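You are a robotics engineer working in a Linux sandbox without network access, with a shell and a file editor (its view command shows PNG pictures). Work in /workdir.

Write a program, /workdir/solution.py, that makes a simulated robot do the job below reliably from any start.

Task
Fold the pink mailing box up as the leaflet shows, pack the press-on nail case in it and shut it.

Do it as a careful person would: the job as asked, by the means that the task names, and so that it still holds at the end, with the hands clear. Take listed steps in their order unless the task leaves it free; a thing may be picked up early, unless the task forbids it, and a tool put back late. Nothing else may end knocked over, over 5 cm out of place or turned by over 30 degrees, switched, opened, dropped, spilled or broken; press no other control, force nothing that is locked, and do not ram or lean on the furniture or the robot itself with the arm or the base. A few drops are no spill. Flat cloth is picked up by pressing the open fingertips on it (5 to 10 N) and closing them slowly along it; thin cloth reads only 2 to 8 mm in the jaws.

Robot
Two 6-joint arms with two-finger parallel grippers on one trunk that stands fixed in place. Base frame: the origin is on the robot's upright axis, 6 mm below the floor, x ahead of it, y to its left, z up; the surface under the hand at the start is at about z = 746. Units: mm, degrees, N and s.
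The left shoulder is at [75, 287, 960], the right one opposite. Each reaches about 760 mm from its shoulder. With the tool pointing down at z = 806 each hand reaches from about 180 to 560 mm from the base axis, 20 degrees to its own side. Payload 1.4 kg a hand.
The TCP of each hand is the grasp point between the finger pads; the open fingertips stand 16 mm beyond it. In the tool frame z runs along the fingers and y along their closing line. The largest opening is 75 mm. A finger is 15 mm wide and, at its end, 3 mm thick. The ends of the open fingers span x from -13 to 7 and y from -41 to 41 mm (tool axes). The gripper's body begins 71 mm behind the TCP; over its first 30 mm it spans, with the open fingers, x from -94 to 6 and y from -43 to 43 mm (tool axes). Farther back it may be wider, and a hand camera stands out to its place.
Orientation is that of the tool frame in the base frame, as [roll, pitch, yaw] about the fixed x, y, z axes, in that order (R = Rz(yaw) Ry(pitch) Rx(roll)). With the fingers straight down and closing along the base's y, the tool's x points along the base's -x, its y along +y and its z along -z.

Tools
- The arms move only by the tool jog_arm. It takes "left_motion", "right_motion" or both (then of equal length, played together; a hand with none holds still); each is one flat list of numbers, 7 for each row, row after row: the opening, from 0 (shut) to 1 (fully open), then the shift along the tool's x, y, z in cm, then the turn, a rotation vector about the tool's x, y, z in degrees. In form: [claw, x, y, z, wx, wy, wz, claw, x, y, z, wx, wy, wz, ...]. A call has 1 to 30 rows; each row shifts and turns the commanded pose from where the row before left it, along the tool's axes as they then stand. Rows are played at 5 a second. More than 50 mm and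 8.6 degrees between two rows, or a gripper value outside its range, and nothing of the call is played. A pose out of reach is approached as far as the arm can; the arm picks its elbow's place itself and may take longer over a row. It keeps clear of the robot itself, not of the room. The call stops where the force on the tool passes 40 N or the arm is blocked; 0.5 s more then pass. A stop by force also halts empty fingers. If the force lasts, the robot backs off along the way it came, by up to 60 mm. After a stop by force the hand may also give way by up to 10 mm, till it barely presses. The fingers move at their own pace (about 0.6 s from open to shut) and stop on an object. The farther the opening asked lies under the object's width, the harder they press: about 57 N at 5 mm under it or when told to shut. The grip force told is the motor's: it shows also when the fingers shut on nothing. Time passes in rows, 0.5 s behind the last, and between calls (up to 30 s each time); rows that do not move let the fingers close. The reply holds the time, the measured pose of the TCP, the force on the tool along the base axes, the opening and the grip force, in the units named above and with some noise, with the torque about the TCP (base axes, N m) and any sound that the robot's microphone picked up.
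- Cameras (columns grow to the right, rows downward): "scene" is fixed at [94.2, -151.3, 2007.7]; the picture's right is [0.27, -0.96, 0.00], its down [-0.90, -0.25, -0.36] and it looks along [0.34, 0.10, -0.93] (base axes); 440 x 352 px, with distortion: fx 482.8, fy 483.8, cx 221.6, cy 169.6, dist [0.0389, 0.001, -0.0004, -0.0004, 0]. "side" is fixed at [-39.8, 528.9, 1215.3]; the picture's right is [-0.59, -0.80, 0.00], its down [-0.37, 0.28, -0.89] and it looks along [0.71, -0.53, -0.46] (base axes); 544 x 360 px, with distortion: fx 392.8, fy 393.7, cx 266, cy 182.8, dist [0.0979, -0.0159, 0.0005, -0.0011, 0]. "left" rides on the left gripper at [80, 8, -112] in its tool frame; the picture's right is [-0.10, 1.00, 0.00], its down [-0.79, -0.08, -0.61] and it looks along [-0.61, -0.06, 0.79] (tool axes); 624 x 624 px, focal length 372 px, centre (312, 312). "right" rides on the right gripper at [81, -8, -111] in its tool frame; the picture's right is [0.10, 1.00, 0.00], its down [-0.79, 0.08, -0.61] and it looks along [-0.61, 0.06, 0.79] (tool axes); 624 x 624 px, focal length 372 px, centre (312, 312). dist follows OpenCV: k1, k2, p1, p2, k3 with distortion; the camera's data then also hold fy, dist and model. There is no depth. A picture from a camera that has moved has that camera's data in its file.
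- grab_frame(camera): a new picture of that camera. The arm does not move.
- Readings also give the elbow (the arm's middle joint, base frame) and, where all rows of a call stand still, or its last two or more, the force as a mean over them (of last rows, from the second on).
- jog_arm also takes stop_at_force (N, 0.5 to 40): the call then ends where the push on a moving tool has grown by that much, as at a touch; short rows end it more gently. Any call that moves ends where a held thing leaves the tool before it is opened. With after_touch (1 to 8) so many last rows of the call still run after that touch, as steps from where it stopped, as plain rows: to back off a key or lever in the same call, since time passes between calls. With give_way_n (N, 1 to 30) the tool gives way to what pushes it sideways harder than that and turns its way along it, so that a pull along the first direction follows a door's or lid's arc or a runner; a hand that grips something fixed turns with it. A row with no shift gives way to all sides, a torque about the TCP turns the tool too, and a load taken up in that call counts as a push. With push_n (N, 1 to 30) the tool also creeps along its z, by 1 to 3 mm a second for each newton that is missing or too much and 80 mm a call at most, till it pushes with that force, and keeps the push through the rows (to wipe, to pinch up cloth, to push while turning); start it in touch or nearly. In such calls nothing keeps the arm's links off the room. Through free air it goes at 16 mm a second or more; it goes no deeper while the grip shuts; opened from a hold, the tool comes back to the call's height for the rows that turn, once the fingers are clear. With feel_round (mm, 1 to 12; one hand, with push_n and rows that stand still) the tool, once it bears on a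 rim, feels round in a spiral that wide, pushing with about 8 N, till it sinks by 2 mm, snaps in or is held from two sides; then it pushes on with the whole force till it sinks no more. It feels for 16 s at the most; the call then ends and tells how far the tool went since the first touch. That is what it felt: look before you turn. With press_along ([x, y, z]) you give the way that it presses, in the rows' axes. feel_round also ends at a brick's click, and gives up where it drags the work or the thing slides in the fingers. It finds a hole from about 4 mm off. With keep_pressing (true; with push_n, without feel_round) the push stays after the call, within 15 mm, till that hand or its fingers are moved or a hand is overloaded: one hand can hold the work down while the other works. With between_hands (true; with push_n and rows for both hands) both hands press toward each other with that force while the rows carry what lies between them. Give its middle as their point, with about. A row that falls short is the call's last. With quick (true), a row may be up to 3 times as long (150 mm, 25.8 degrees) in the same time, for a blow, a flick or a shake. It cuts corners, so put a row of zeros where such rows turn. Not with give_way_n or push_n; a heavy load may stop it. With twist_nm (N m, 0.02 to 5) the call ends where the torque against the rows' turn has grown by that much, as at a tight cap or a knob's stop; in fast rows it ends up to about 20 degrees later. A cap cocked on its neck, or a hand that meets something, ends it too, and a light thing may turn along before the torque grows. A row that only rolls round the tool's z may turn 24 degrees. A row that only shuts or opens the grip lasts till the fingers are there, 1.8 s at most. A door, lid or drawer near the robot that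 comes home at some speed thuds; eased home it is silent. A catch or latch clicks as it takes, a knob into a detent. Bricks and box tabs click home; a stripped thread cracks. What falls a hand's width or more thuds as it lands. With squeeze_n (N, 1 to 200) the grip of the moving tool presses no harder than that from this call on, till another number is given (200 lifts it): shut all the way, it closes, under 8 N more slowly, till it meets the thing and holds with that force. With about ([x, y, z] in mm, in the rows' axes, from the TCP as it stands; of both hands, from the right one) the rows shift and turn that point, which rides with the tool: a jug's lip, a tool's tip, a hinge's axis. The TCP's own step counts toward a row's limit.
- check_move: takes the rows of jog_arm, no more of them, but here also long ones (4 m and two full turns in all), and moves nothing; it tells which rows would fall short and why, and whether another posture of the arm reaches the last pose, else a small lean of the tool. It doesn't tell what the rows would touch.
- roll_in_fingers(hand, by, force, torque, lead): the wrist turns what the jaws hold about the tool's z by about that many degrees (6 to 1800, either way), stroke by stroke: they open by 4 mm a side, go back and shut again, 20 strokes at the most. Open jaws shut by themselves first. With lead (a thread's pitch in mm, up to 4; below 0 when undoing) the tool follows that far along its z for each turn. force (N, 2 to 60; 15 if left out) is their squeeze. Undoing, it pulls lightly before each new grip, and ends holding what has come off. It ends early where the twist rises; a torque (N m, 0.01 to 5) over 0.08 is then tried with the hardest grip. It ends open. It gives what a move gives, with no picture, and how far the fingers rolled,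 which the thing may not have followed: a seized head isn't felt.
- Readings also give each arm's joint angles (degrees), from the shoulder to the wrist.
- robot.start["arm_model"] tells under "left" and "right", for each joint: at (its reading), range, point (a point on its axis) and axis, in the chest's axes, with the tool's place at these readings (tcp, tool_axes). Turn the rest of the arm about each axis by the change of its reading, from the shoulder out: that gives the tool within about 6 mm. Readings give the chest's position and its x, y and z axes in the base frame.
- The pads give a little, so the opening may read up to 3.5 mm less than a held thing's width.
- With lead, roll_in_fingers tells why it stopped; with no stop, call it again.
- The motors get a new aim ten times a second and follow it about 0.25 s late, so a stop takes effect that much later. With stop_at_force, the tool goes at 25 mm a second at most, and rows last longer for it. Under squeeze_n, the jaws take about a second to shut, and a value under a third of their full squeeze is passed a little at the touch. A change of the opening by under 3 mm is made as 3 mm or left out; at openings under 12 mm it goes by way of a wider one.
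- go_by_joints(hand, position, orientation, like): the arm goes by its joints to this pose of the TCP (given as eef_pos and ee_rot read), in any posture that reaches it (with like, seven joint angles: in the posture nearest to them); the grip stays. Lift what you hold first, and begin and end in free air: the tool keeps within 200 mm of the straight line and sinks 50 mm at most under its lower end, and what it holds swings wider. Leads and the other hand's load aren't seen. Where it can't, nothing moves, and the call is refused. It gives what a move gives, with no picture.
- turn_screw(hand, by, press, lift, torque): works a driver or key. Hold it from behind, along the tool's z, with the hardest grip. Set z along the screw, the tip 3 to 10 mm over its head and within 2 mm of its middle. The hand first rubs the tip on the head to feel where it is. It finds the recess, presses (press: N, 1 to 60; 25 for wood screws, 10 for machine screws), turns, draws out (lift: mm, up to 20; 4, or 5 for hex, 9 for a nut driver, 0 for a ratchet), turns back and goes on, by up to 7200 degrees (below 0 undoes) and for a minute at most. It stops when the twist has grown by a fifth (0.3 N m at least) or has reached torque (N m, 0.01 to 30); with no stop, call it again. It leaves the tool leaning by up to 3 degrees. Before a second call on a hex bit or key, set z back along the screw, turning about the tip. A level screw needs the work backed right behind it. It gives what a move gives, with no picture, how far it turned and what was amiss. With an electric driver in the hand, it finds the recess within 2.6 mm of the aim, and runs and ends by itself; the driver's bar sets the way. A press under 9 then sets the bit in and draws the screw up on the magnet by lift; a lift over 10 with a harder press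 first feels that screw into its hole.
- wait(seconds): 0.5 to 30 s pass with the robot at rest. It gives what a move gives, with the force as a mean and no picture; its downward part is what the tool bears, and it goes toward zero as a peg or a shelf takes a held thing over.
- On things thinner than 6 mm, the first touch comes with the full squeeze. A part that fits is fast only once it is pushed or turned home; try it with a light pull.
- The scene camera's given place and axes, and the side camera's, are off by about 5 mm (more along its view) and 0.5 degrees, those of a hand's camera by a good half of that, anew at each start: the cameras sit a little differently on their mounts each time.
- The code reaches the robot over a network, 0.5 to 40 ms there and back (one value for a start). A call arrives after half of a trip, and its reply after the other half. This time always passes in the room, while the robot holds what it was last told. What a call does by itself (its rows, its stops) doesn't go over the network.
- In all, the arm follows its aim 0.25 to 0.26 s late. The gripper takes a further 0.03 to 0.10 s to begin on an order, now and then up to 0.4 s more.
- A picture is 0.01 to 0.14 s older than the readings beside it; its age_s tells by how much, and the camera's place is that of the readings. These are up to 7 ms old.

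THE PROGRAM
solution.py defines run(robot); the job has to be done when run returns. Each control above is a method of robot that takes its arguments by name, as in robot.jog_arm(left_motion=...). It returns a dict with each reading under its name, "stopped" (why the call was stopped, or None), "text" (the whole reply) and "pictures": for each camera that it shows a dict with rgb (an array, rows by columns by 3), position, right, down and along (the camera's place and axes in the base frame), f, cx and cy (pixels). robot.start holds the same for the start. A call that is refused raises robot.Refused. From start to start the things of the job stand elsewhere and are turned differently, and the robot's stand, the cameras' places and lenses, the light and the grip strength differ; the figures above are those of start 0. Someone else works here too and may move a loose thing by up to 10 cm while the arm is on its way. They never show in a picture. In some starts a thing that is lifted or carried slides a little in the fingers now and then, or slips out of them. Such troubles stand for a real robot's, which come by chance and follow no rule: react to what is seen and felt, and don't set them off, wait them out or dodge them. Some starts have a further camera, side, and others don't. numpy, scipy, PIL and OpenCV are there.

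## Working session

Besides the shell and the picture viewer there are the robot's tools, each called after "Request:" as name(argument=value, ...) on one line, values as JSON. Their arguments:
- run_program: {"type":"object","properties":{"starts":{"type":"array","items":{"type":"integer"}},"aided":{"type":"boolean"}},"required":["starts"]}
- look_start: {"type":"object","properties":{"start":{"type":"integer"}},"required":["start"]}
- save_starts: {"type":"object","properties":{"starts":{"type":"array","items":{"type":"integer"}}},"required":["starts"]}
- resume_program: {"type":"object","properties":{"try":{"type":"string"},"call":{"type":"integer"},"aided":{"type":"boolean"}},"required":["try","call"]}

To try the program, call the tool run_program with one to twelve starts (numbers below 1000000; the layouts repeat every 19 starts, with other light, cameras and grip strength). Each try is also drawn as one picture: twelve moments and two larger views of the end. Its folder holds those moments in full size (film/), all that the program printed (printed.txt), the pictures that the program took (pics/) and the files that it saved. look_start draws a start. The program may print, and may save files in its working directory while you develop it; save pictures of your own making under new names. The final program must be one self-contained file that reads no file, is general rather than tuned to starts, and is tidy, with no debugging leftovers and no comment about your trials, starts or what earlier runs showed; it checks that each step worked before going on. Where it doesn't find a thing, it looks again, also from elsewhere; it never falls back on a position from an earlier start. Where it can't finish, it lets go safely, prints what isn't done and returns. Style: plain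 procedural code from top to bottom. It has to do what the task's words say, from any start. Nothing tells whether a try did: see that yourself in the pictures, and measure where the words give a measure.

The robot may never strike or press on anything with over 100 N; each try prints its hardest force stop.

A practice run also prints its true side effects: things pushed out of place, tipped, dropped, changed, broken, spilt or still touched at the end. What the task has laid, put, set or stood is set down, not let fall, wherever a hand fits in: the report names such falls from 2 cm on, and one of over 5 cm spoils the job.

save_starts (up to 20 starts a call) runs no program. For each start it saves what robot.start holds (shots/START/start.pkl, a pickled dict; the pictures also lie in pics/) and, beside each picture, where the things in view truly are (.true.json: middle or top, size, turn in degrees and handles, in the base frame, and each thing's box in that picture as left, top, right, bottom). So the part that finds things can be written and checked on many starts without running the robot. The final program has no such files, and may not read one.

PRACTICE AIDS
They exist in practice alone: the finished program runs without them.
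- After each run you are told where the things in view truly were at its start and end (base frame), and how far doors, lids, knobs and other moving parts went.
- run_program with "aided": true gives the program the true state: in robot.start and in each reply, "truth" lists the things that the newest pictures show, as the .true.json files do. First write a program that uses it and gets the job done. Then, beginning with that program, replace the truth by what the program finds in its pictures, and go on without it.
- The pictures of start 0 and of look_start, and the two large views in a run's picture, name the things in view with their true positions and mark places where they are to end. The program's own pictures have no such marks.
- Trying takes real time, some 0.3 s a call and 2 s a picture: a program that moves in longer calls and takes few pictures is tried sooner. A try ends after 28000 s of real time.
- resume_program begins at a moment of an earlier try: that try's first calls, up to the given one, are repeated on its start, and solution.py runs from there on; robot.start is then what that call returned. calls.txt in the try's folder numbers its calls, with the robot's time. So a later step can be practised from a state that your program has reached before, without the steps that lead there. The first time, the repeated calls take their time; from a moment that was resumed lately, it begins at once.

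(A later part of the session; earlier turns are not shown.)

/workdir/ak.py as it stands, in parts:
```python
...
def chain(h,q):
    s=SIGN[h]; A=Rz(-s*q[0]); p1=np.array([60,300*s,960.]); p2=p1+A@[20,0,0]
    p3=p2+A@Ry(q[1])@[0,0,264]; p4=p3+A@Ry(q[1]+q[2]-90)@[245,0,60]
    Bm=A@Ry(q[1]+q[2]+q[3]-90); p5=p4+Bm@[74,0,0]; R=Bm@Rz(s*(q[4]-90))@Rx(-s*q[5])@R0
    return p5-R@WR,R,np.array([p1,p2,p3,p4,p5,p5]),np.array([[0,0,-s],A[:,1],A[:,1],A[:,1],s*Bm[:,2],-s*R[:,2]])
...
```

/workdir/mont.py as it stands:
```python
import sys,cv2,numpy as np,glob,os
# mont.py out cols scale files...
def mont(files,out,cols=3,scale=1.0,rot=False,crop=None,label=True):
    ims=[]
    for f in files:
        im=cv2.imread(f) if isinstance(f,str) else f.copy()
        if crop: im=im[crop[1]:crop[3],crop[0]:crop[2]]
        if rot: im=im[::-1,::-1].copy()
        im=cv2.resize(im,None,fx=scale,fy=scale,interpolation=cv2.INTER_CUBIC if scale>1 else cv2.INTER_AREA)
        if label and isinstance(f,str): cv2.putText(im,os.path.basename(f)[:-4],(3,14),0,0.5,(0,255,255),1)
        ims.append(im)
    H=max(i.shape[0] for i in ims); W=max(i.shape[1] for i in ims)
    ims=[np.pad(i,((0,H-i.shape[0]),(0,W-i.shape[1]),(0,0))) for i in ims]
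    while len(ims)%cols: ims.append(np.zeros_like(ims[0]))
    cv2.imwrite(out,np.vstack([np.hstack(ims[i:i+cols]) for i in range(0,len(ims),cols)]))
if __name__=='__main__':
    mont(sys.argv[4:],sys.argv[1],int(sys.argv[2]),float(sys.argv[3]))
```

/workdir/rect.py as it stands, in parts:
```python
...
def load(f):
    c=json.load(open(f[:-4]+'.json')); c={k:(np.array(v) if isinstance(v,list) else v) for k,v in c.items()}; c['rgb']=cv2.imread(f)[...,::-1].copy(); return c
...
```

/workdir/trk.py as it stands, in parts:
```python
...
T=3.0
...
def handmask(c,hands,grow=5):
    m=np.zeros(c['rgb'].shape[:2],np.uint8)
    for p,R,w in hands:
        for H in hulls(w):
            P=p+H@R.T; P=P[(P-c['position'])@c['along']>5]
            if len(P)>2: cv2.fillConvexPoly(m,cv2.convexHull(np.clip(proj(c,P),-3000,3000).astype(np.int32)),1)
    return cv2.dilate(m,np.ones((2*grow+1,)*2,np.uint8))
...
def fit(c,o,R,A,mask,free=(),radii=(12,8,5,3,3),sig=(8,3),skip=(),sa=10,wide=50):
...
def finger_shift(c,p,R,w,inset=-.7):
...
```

```bash
cd /workdir; ls -la runs/028_start*/cal.pkl; cat > cal1.py <<'E'
from lib import *
import sys
from mont import mont
for run in sys.argv[1:]:
    D=pickle.load(open('runs/%s/cal.pkl'%run,'rb')); out=[]; ims=[]
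    for h in H:
        sh=[trk.finger_shift(d['c'],*d['pose'],d['w']) for d in D if d['h']==h][:8]; x=np.median([s[0] for s in sh if s[1]>.6 and s[2]<1.5],0); print(h,x)
        for d in D:
            if d['h']!=h: continue
            c=dict(d['c']); p,R=d['pose']; c['position']=c['position']+R@x; m=trk.handmask(c,d['hands']); o,B=d['box']
            f=trk.fit(c,o,B,{},m)
            if f: f=trk.fit(c,*f['pose'],m,sig=(20,8),wide=0)
            if not f: continue
            o1,B1,_=f['pose']; Q=B@B1.T; pt=o+Q@(p-o1); w=np.degrees(Rot.from_matrix(Q).as_rotvec())
            if len(out)%2==0: print(h[0],d['q'].round().astype(int),'dp',pt-p,'w',w,'wt',R.T@w,f['n'],'%.2f %.2f'%(f['frac'],f['rms']),'sd %.1f'%f['sd'][3:].max())
            out.append(dict(h=h,q=d['q'],dir=d['dir'],pose=d['pose'],true=(pt,Q@R),frac=f['frac'],n=f['n'],sd=f['sd'])); 
    pickle.dump(out,open('tmp/cal_%s.pkl'%run,'wb'))
    for i in range(2): pickle.dump(D[i*24:i*24+24],open('tmp/calpics_%s_%d.pkl'%(run,i),'wb'))
E
python cal1.py 028_start9 028_start16
```

```text
-rw-r--r-- 1 agent agent 56130033 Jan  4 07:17 runs/028_start16/cal.pkl
-rw-r--r-- 1 agent agent 56130033 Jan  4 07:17 runs/028_start9/cal.pkl
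left [-1.2 -3.2  4.7]
l [ 21  44  87  68  69 -35] dp [-0.5 -3.9 -5. ] w [ 3.  -1.7  2.2] wt [-3.   0.1 -2.9] 152 0.57 0.48 sd 0.3
l [27 38 94 20 84 21] dp [-0.8 -4.3  1.8] w [-0.2 -0.6  3.6] wt [-1.3 -1.5 -3.1] 202 0.78 0.53 sd 0.2
l [ 51  24 106  45  88 -99] dp [-3.4  1.1 -0.2] w [-0.1 -2.2  3.6] wt [-1.2  2.2 -3.4] 187 0.72 0.55 sd 0.7
l [ 35  53  59  61  86 -40] dp [-2.2 -3.4 -1.1] w [ 0.7 -1.8  3.7] wt [-2.4  0.2 -3.4] 193 0.93 0.49 sd 0.2
l [ 45  50  82  78 111 100] dp [ 6.2 -0.5 -6.7] w [ 0.8 -4.5  2.2] wt [ 1.5 -1.8 -4.5] 163 0.83 0.46 sd 0.2
l [ 49  31  93  41  89 -34] dp [-3.  -3.4 -0.8] w [-0.2 -1.7  3.8] wt [-2.5  0.1 -3.4] 269 0.78 0.59 sd 0.2
l [ -8  34 121  55  58  86] dp [-2.9  1.3 -7. ] w [ 3.5 -0.7  0.9] wt [ 2.2 -2.6 -1.5] 81 0.90 0.48 sd 1.3
l [ 15  -1 140  19  76  63] dp [4.5 1.3 2.6] w [-0.3  0.2  3.5] wt [ 0.2 -1.1 -3.3] 246 0.76 0.54 sd 0.3
l [ 15  32 110  29  53  62] dp [ 0.1 -2.2 -3.2] w [1.7 0.4 2.6] wt [-0.2 -2.1 -2.3] 328 0.74 0.62 sd 0.2
l [ 21  13 129  17  89  49] dp [ 4.  -3.1  5.6] w [-0.5 -0.   4.1] wt [-0.5 -0.9 -4. ] 193 0.71 0.57 sd 0.5
l [ 41  26 102  52 102  70] dp [ 2.8 -3.4 -0.2] w [-0.1 -2.6  3.2] wt [ 0.7 -1.9 -3.6] 258 0.71 0.63 sd 0.1
l [ 20  -5 131  36  85 -31] dp [-0.7 -2.9 -0.1] w [-0.3 -1.5  3.5] wt [-2.1 -0.9 -3.1] 386 0.77 0.52 sd 0.2
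right [ 1.8 -1.1 -1.7]
r [ 52  51  63  77 110  95] dp [ 2.1  2.3 -1.6] w [-0.4 -1.7  2.3] wt [-1.5 -1.9 -1.5] 254 0.60 0.40 sd 0.3
r [ 19  37  78  63  59 -42] dp [ 2.   3.9 -2.2] w [-1.3 -2.6  2.1] wt [ 1.9  0.8 -2.9] 392 0.75 0.61 sd 0.1
r [ 54  51  71  41  97 -26] dp [-0.8  6.5  0.2] w [-1.5 -2.2  1.5] wt [ 2.   0.6 -2.2] 158 0.77 0.51 sd 0.2
r [27 52 74 66 68 90] dp [-4.3 -0.2 -5.3] w [-0.2 -3.9  2. ] wt [-2.6 -2.3 -2.7] 153 0.63 0.51 sd 0.4
r [ 31  55  50  77  82 -90] dp [-1.4  5.5 -0. ] w [-0.7 -2.5  2.6] wt [ 1.4  1.9 -2.7] 302 0.75 0.64 sd 0.3
r [ 19  62  55  77  61 -62] dp [ 2.4  4.9 -3.1] w [-0.7 -2.8  2.7] wt [ 1.9  1.4 -3.1] 372 0.74 0.57 sd 0.1
r [ 65  44  64  77  96 -90] dp [-4.7  6.6 -6.4] w [ 0.4 -3.   1.6] wt [ 1.7  2.7 -1.2] 160 0.91 0.45 sd 0.5
r [ 46  48  78  42  89 -41] dp [1.4 4.2 0.4] w [-1.2 -2.3  1.7] wt [ 2.   0.8 -2.1] 221 0.66 0.61 sd 0.2
r [ 64  33  87  36 104 -30] dp [2.5 6.8 0.4] w [-1.3 -1.7  1.8] wt [ 1.1  0.5 -2.5] 201 0.77 0.59 sd 0.3
r [ 26  22 142 -25  76 -76] dp [-0.4  3.9  6.2] w [-2.1 -2.1  1. ] wt [ 0.7  1.4 -2.7] 329 0.73 0.54 sd 0.1
r [ 26  17 122  23  85  36] dp [2.5 0.  1.1] w [-1.6 -1.9  1.5] wt [ 0.9 -1.7 -2.2] 288 0.71 0.54 sd 0.2
r [24 30 97 44 81 98] dp [-0.6  0.2 -1.1] w [-1.1 -2.1  2.2] wt [-1.3 -1.3 -2.6] 209 0.81 0.51 sd 0.4
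left [-1.7 -1.7  2.3]
l [32 43 76 53 99 74] dp [ 1.1 -1.7  0. ] w [ 3.1 -3.1  1.6] wt [-0.5 -4.5 -1.1] 135 0.77 0.48 sd 0.6
l [ 21  14 130   9  87  25] dp [ 2.6 -1.1  1.9] w [ 2.6 -0.8  2.5] wt [-3.3 -1.4 -1. ] 196 0.72 0.56 sd 0.2
l [ 28  40  99  77 114  92] dp [ 5.6 -0.5  0.8] w [ 1.9 -3.9 -2.8] wt [ 2.6 -4.4 -0.9] 125 0.84 0.53 sd 0.7
l [ 43  37 101  74  86 -55] dp [ 3.7 -1.7 -1. ] w [ 2.7 -4.3 -1.6] wt [-4.   3.3 -1.3] 144 0.65 0.67 sd 0.4
l [ 16  25 107  70  84  80] dp [ 1.2  4.8 -6.2] w [ 3.3 -2.4 -1.1] wt [ 0.8 -4.2 -0.3] 133 0.71 0.48 sd 0.4
l [ 25  46  68  73  74 110] dp [-1.6 -0.8 -6.9] w [ 4.  -2.4 -0.1] wt [ 2.1 -4.2 -0.3] 293 0.81 0.62 sd 0.2
l [ 52  10 120  36  92 -21] dp [ 4.2 -2.8  2.1] w [ 1.6 -2.8  1.6] wt [-3.4  0.9 -0.8] 283 0.76 0.59 sd 0.2
l [  42   27  108   62  108 -105] dp [ 4.3 -5.6  3.1] w [ 2.8 -3.5 -0.2] wt [ 0.8  4.2 -1.3] 181 0.80 0.50 sd 0.4
l [ 48  40  91  30 103   4] dp [ 0.1 -4.1  2.1] w [ 1.4 -2.9  1.5] wt [-3.3 -1.1 -0.6] 185 0.67 0.48 sd 0.3
l [19 27 89 62 85 21] dp [ 2.4  0.8 -3.1] w [ 3.  -1.9  1. ] wt [-3.  -2.1 -0.8] 211 0.83 0.57 sd 0.3
l [19 25 91 55 81 16] dp [ 1.3 -1.2 -3.4] w [ 3.1 -1.5  1. ] wt [-3.3 -1.4 -0.4] 243 0.73 0.54 sd 0.3
l [ 21  26 116  50 107  59] dp [6.3 1.8 1.6] w [ 1.9 -2.4 -0.4] wt [-0.2 -3.1 -0.6] 111 0.89 0.55 sd 0.8
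right [-5.3 -0.1  1.9]
r [ 63  48  53  61  97 -22] dp [ 8.4 -6.9 -6.3] w [-2.8 -0.7 -0.5] wt [ 1.1  2.7 -0.3] 188 0.81 0.48 sd 0.3
r [ 45  56  46  79  82 -86] dp [ 3.9 -7.6 -2.6] w [-2.5 -0.3 -0.5] wt [-1.3  2.1  0.8] 277 0.68 0.60 sd 0.2
r [  54   35   96   22   68 -104] dp [ 3.8 -5.5 -9.8] w [-3.6  0.  -0.9] wt [-3.3  1.5  1. ] 152 0.88 0.47 sd 0.3
r [ 42  19 142 -23  80 -73] dp [ 4.1 -6.6 -6.3] w [-2.4  1.1 -1. ] wt [-1.9  2.1  0.4] 297 0.70 0.52 sd 0.1
r [50 32 90 46 73 75] dp [10.1 -7.  -7.5] w [-4.3 -0.1 -0.8] wt [ 3.7 -2.   1.1] 264 0.81 0.60 sd 0.4
r [ 35  26 119   4  67  79] dp [ 5.6 -2.8 -7.8] w [-3.6  1.  -1.6] wt [ 3.1 -2.3  1.3] 198 0.73 0.55 sd 0.3
r [ 44  28 125  -9  81 109] dp [ 9.3 -6.5 -8.3] w [-4.   1.  -1.9] wt [ 2.4 -3.8  0.8] 97 0.80 0.40 sd 0.4
r [  34   28  104   37   62 -102] dp [ 0.7 -5.1 -5.6] w [-2.8  0.9 -0.7] wt [-2.2  1.5  1.4] 354 0.69 0.57 sd 0.1
r [43 52 63 55 63 89] dp [  8.1  -2.3 -10.9] w [-5.   1.  -0.1] wt [ 3.9 -2.8  1.5] 178 0.74 0.60 sd 0.5
r [  50   34   86   51   95 -106] dp [ 3.8 -7.3 -3.3] w [-2.8 -0.2 -0.5] wt [-2.5  1.4  0. ] 259 0.78 0.61 sd 0.3
r [ 36  34  96  40  75 104] dp [ 5.2 -5.2 -7.5] w [-3.9  0.9 -0.6] wt [ 2.1 -3.3  0.9] 177 0.89 0.59 sd 0.4
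r [28 50 62 58 62 23] dp [ 3.1 -1.9 -6. ] w [-3.1  0.8 -0.7] wt [3.  0.7 1.2] 221 0.74 0.51 sd 0.3
```

```bash
cd /workdir; cat > cal2.py <<'E'
from lib import *
import sys
def cols(d,use):
    P,R,pts,axs=chain(d['h'],d['q']); k=np.pi/180; C=[]; sg=[]
    J=np.c_[np.cross(axs,P-pts)*k,axs].T
    cam=R@V(80,0,-112)
    def add(M,s): C.append(M); sg.extend([s]*M.shape[1])
    if 'q' in use: add(J,3)
    if 'c' in use: add(np.r_[np.cross(R.T,-cam).T*k,R],.4)
    if 't' in use: add(np.r_[R,0*R],8)
    if 'b' in use: add(np.r_[np.eye(3),0*R],5)
    if 'B' in use: add(np.r_[np.cross(np.eye(3),P-pts[0]).T*k,np.eye(3)],1)
    if 'g' in use:
        com=P+R@V(-30,0,-110); tau=np.cross(com-pts,[0,0,-1.]); add(J[:,1:]*((tau*axs).sum(1)/[300,300,300,100,60,30])[1:],1)
    if 'd' in use: add(J*d['dir'],.3)
    if 's' in use: add(J*(d['q']-V(35,35,95,50,85,0))/50,.5)
    return np.hstack(C),np.array(sg)
for use in sys.argv[1:]:
  print(use)
  for run in ('028_start9','028_start16'):
    D=pickle.load(open('tmp/cal_%s.pkl'%run,'rb'))
    for h in H:
        E=[d for d in D if d['h']==h and d['sd'][3:].max()<.55]
        Y=np.array([np.r_[d['true'][0]-d['pose'][0],np.degrees(Rot.from_matrix(d['true'][1]@d['pose'][1].T).as_rotvec())] for d in E])
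        A=np.array([cols(d,use)[0] for d in E]); sg=cols(E[0],use)[1]; W=np.tile(V(1,1,1,3,3,3),(len(E),1))
        for it in range(5):
            Aw=(A*W[...,None]).reshape(-1,len(sg)); x=np.linalg.solve(Aw.T@Aw+np.diag(1/sg**2),Aw.T@(Y*W).ravel()); r=Y-A@x
            W=V(1,1,1,3,3,3)/np.sqrt(1+((r*V(1,1,1,3,3,3))**2).sum(1,keepdims=True)/16)
        print('  ',h[0],len(E),'rms mm %.2f deg %.2f'%(np.sqrt((r[:,:3]**2).mean()),np.sqrt((r[:,3:]**2).mean())),'med %.2f'%np.median(np.linalg.norm(r[:,:3],axis=1)),x)
E
python cal2.py qc qct qcb qctb qctg qctd qcts qctbB qctbgd
```

```text
qc
   l 22 rms mm 1.78 deg 0.40 med 2.40 [ 0.8 -0.6  1.5 -2.2  1.6  4.5 -0.4 -0.2  0.4]
   r 24 rms mm 1.98 deg 0.46 med 2.46 [ 1.  -0.1  0.4 -1.1  2.  -1.1  0.1 -0.2 -0.2]
   l 18 rms mm 1.42 deg 0.38 med 2.27 [ 1.6  0.1 -0.1 -0.7  3.9  1.8  0.2 -0.2 -0.4]
   r 23 rms mm 2.11 deg 0.40 med 3.22 [-0.2  1.8 -2.2  2.6  2.2  0.7  0.3 -0.4 -0.6]
qct
   l 22 rms mm 1.68 deg 0.38 med 2.25 [ 0.8 -0.5  1.7 -2.6  1.6  4.  -0.4 -0.  -0.1 -0.9 -1.6 -2.1]
   r 24 rms mm 1.67 deg 0.42 med 2.06 [ 1.  -0.4  0.8 -1.4  1.9 -1.4  0.1  0.2 -0.  -2.4  0.5  0.1]
   l 18 rms mm 1.24 deg 0.36 med 2.11 [ 1.6 -0.2  0.2 -0.8  4.   2.2  0.2  0.  -0.  -2.1  0.9  0.7]
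   r 23 rms mm 2.11 deg 0.39 med 3.10 [-0.2  2.  -2.2  2.5  2.2  0.1  0.3 -0.4 -0.   0.   1.4 -0.9]
qcb
   l 22 rms mm 1.42 deg 0.38 med 1.92 [ 0.6  0.4  1.  -2.8  1.6  4.5 -0.3 -0.1  0.6 -3.4  0.5  4.8]
   r 24 rms mm 1.89 deg 0.43 med 2.65 [ 0.6  0.4  0.1 -1.3  1.9 -1.6  0.  -0.1 -0.2 -3.6  1.9  2.4]
   l 18 rms mm 1.21 deg 0.34 med 1.84 [ 0.9  0.2 -0.5 -0.3  4.   1.2  0.2 -0.2 -0.3 -3.4 -4.  -1.2]
   r 23 rms mm 1.34 deg 0.33 med 2.07 [ 0.3  0.7  0.3  1.5  2.3  1.1  0.2 -0.4 -0.6  8.5  3.   2.3]
qctb
   l 22 rms mm 1.36 deg 0.37 med 1.69 [ 0.5  0.3  1.3 -3.1  1.6  3.8 -0.4  0.  -0.1 -1.2 -1.8 -0.5 -3.4  0.4  5.1]
   r 24 rms mm 1.50 deg 0.39 med 1.78 [ 0.5  0.1  0.3 -1.5  1.9 -1.8  0.   0.2 -0.  -2.4  0.4  1.1 -4.2  1.5  3. ]
   l 18 rms mm 1.09 deg 0.32 med 1.90 [ 1.  -0.1  0.1 -0.6  4.1  1.6  0.3  0.  -0.  -1.7  0.9  0.2 -2.3 -3.8 -0.4]
   r 23 rms mm 1.31 deg 0.33 med 1.71 [ 0.2  0.6  0.5  1.4  2.3  0.4  0.3 -0.4 -0.  -0.3  1.6  1.6  8.5  2.9  3.8]
qctg
   l 22 rms mm 1.19 deg 0.36 med 1.56 [ 0.8 -2.6  2.8 -2.3  1.7  4.  -0.4 -0.1 -0.1 -1.3 -1.3  0.4  1.3 -1.4  1.  -0.   0. ]
   r 24 rms mm 1.65 deg 0.36 med 1.82 [ 1.  -1.9  1.1 -1.2  1.9 -1.4  0.1  0.2 -0.  -2.3  0.4  2.   0.8 -0.4  0.7  0.5 -0.4]
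   l 18 rms mm 1.13 deg 0.29 med 1.91 [ 1.6 -1.4  0.2 -0.3  4.   2.2  0.2  0.2 -0.  -2.4  0.8  3.   0.7 -0.1  0.9  0.4 -0.6]
   r 23 rms mm 1.87 deg 0.36 med 2.72 [-0.2  1.  -2.5  2.5  2.4  0.1  0.3 -0.5 -0.  -0.3  1.3  1.3  0.5  0.3  1.3 -0.7 -0.6]
qctd
   l 22 rms mm 1.54 deg 0.39 med 1.90 [ 0.8 -0.6  1.7 -2.8  1.6  4.  -0.4 -0.1 -0.1 -1.3 -1.6 -2.8 -0.1  0.2  0.2  0.   0.1  0.1]
   r 24 rms mm 1.64 deg 0.40 med 2.04 [ 1.  -0.3  0.7 -1.4  1.9 -1.3  0.1  0.1 -0.  -2.4  0.5 -0.2 -0.1 -0.  -0.  -0.1 -0.1 -0.1]
   l 18 rms mm 1.12 deg 0.35 med 1.51 [ 1.7 -0.1  0.4 -0.8  4.   2.2  0.2 -0.  -0.  -2.3  0.9  0.2 -0.1 -0.1 -0.1  0.  -0.  -0. ]
   r 23 rms mm 1.83 deg 0.39 med 2.50 [-0.2  1.9 -1.9  2.3  2.2  0.1  0.3 -0.4 -0.  -0.3  1.4 -1.  -0.2  0.  -0.3 -0.2  0.  -0. ]
qcts
   l 22 rms mm 1.08 deg 0.37 med 1.46 [ 0.8 -0.9  2.  -2.6  1.7  4.  -0.3 -0.1 -0.1 -1.5 -1.3 -0.5 -0.2  0.3 -0.6 -0.8  0.  -0. ]
   r 24 rms mm 1.59 deg 0.37 med 1.93 [ 1.  -0.6  0.9 -1.5  1.9 -1.4  0.1  0.1 -0.  -2.5  0.5  0.5 -0.1 -0.2 -0.5 -0.6 -0.2  0. ]
   l 18 rms mm 1.05 deg 0.31 med 1.81 [ 1.6 -0.5  0.3 -0.6  4.   2.2  0.2  0.  -0.  -2.5  0.6  1.6 -0.4 -0.2 -0.5 -0.8 -0.2 -0. ]
   r 23 rms mm 1.44 deg 0.39 med 2.40 [ 0.1  2.2 -2.4  2.4  2.3  0.1  0.3 -0.5 -0.  -0.7  1.6 -2.4 -1.2 -0.2 -0.1 -0.4  0.3  0.1]
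qctbB
   l 22 rms mm 1.15 deg 0.33 med 1.50 [ 0.6  1.1  1.  -2.6  1.2  4.  -0.4  0.  -0.1 -1.2 -1.2 -1.  -3.7  1.   1.8 -0.1 -1.2 -0.1]
   r 24 rms mm 1.19 deg 0.37 med 1.51 [ 0.4  0.6  0.1 -1.4  1.3 -1.6  0.   0.2 -0.  -2.4  0.1  0.5 -4.7  1.2  2.3 -0.3 -0.7  0. ]
   l 18 rms mm 1.06 deg 0.32 med 1.72 [ 1.  -0.   0.1 -0.6  3.8  1.7  0.2  0.  -0.  -1.8  1.   0.2 -2.1 -3.7 -0.6  0.2 -0.3 -0.1]
   r 23 rms mm 1.20 deg 0.32 med 1.39 [ 0.2  1.2  0.4  1.5  1.9  0.6  0.3 -0.5  0.  -0.3  1.3  1.5  8.6  2.6  2.7  0.1 -0.9  0. ]
qctbgd
   l 22 rms mm 0.94 deg 0.33 med 1.36 [ 0.6 -0.6  0.4 -2.   1.7  3.9 -0.4 -0.1 -0.1 -1.9 -1.3  1.6 -5.6  1.8  1.8  0.6 -0.2  0.8 -0.4 -0.3 -0.2 -0.2  0.1 -0.1 -0.   0.1]
   r 24 rms mm 1.50 deg 0.30 med 1.54 [ 0.4  0.1 -0.4 -1.5  1.9 -1.8 -0.   0.2 -0.  -2.2  0.3  2.5 -5.3  1.   4.3  0.1  0.4  0.8  0.3 -0.4 -0.1  0.  -0.  -0.  -0.1 -0. ]
   l 18 rms mm 0.88 deg 0.23 med 1.38 [ 1.1 -0.9  0.2 -0.7  4.   1.7  0.2  0.2 -0.  -2.2  0.9  2.3 -1.9 -3.2  1.8  0.5  0.2  0.7  0.6 -0.6 -0.1 -0.  -0.1 -0.1 -0.  -0. ]
   r 23 rms mm 1.02 deg 0.27 med 1.15 [ 0.2 -0.8  0.3  1.5  2.3  0.5  0.3 -0.4  0.  -0.5  1.5  2.7  8.6  2.4  2.3  0.7  0.4  0.9  0.3 -0.5 -0.2 -0.  -0.3 -0.1 -0.1  0. ]
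```

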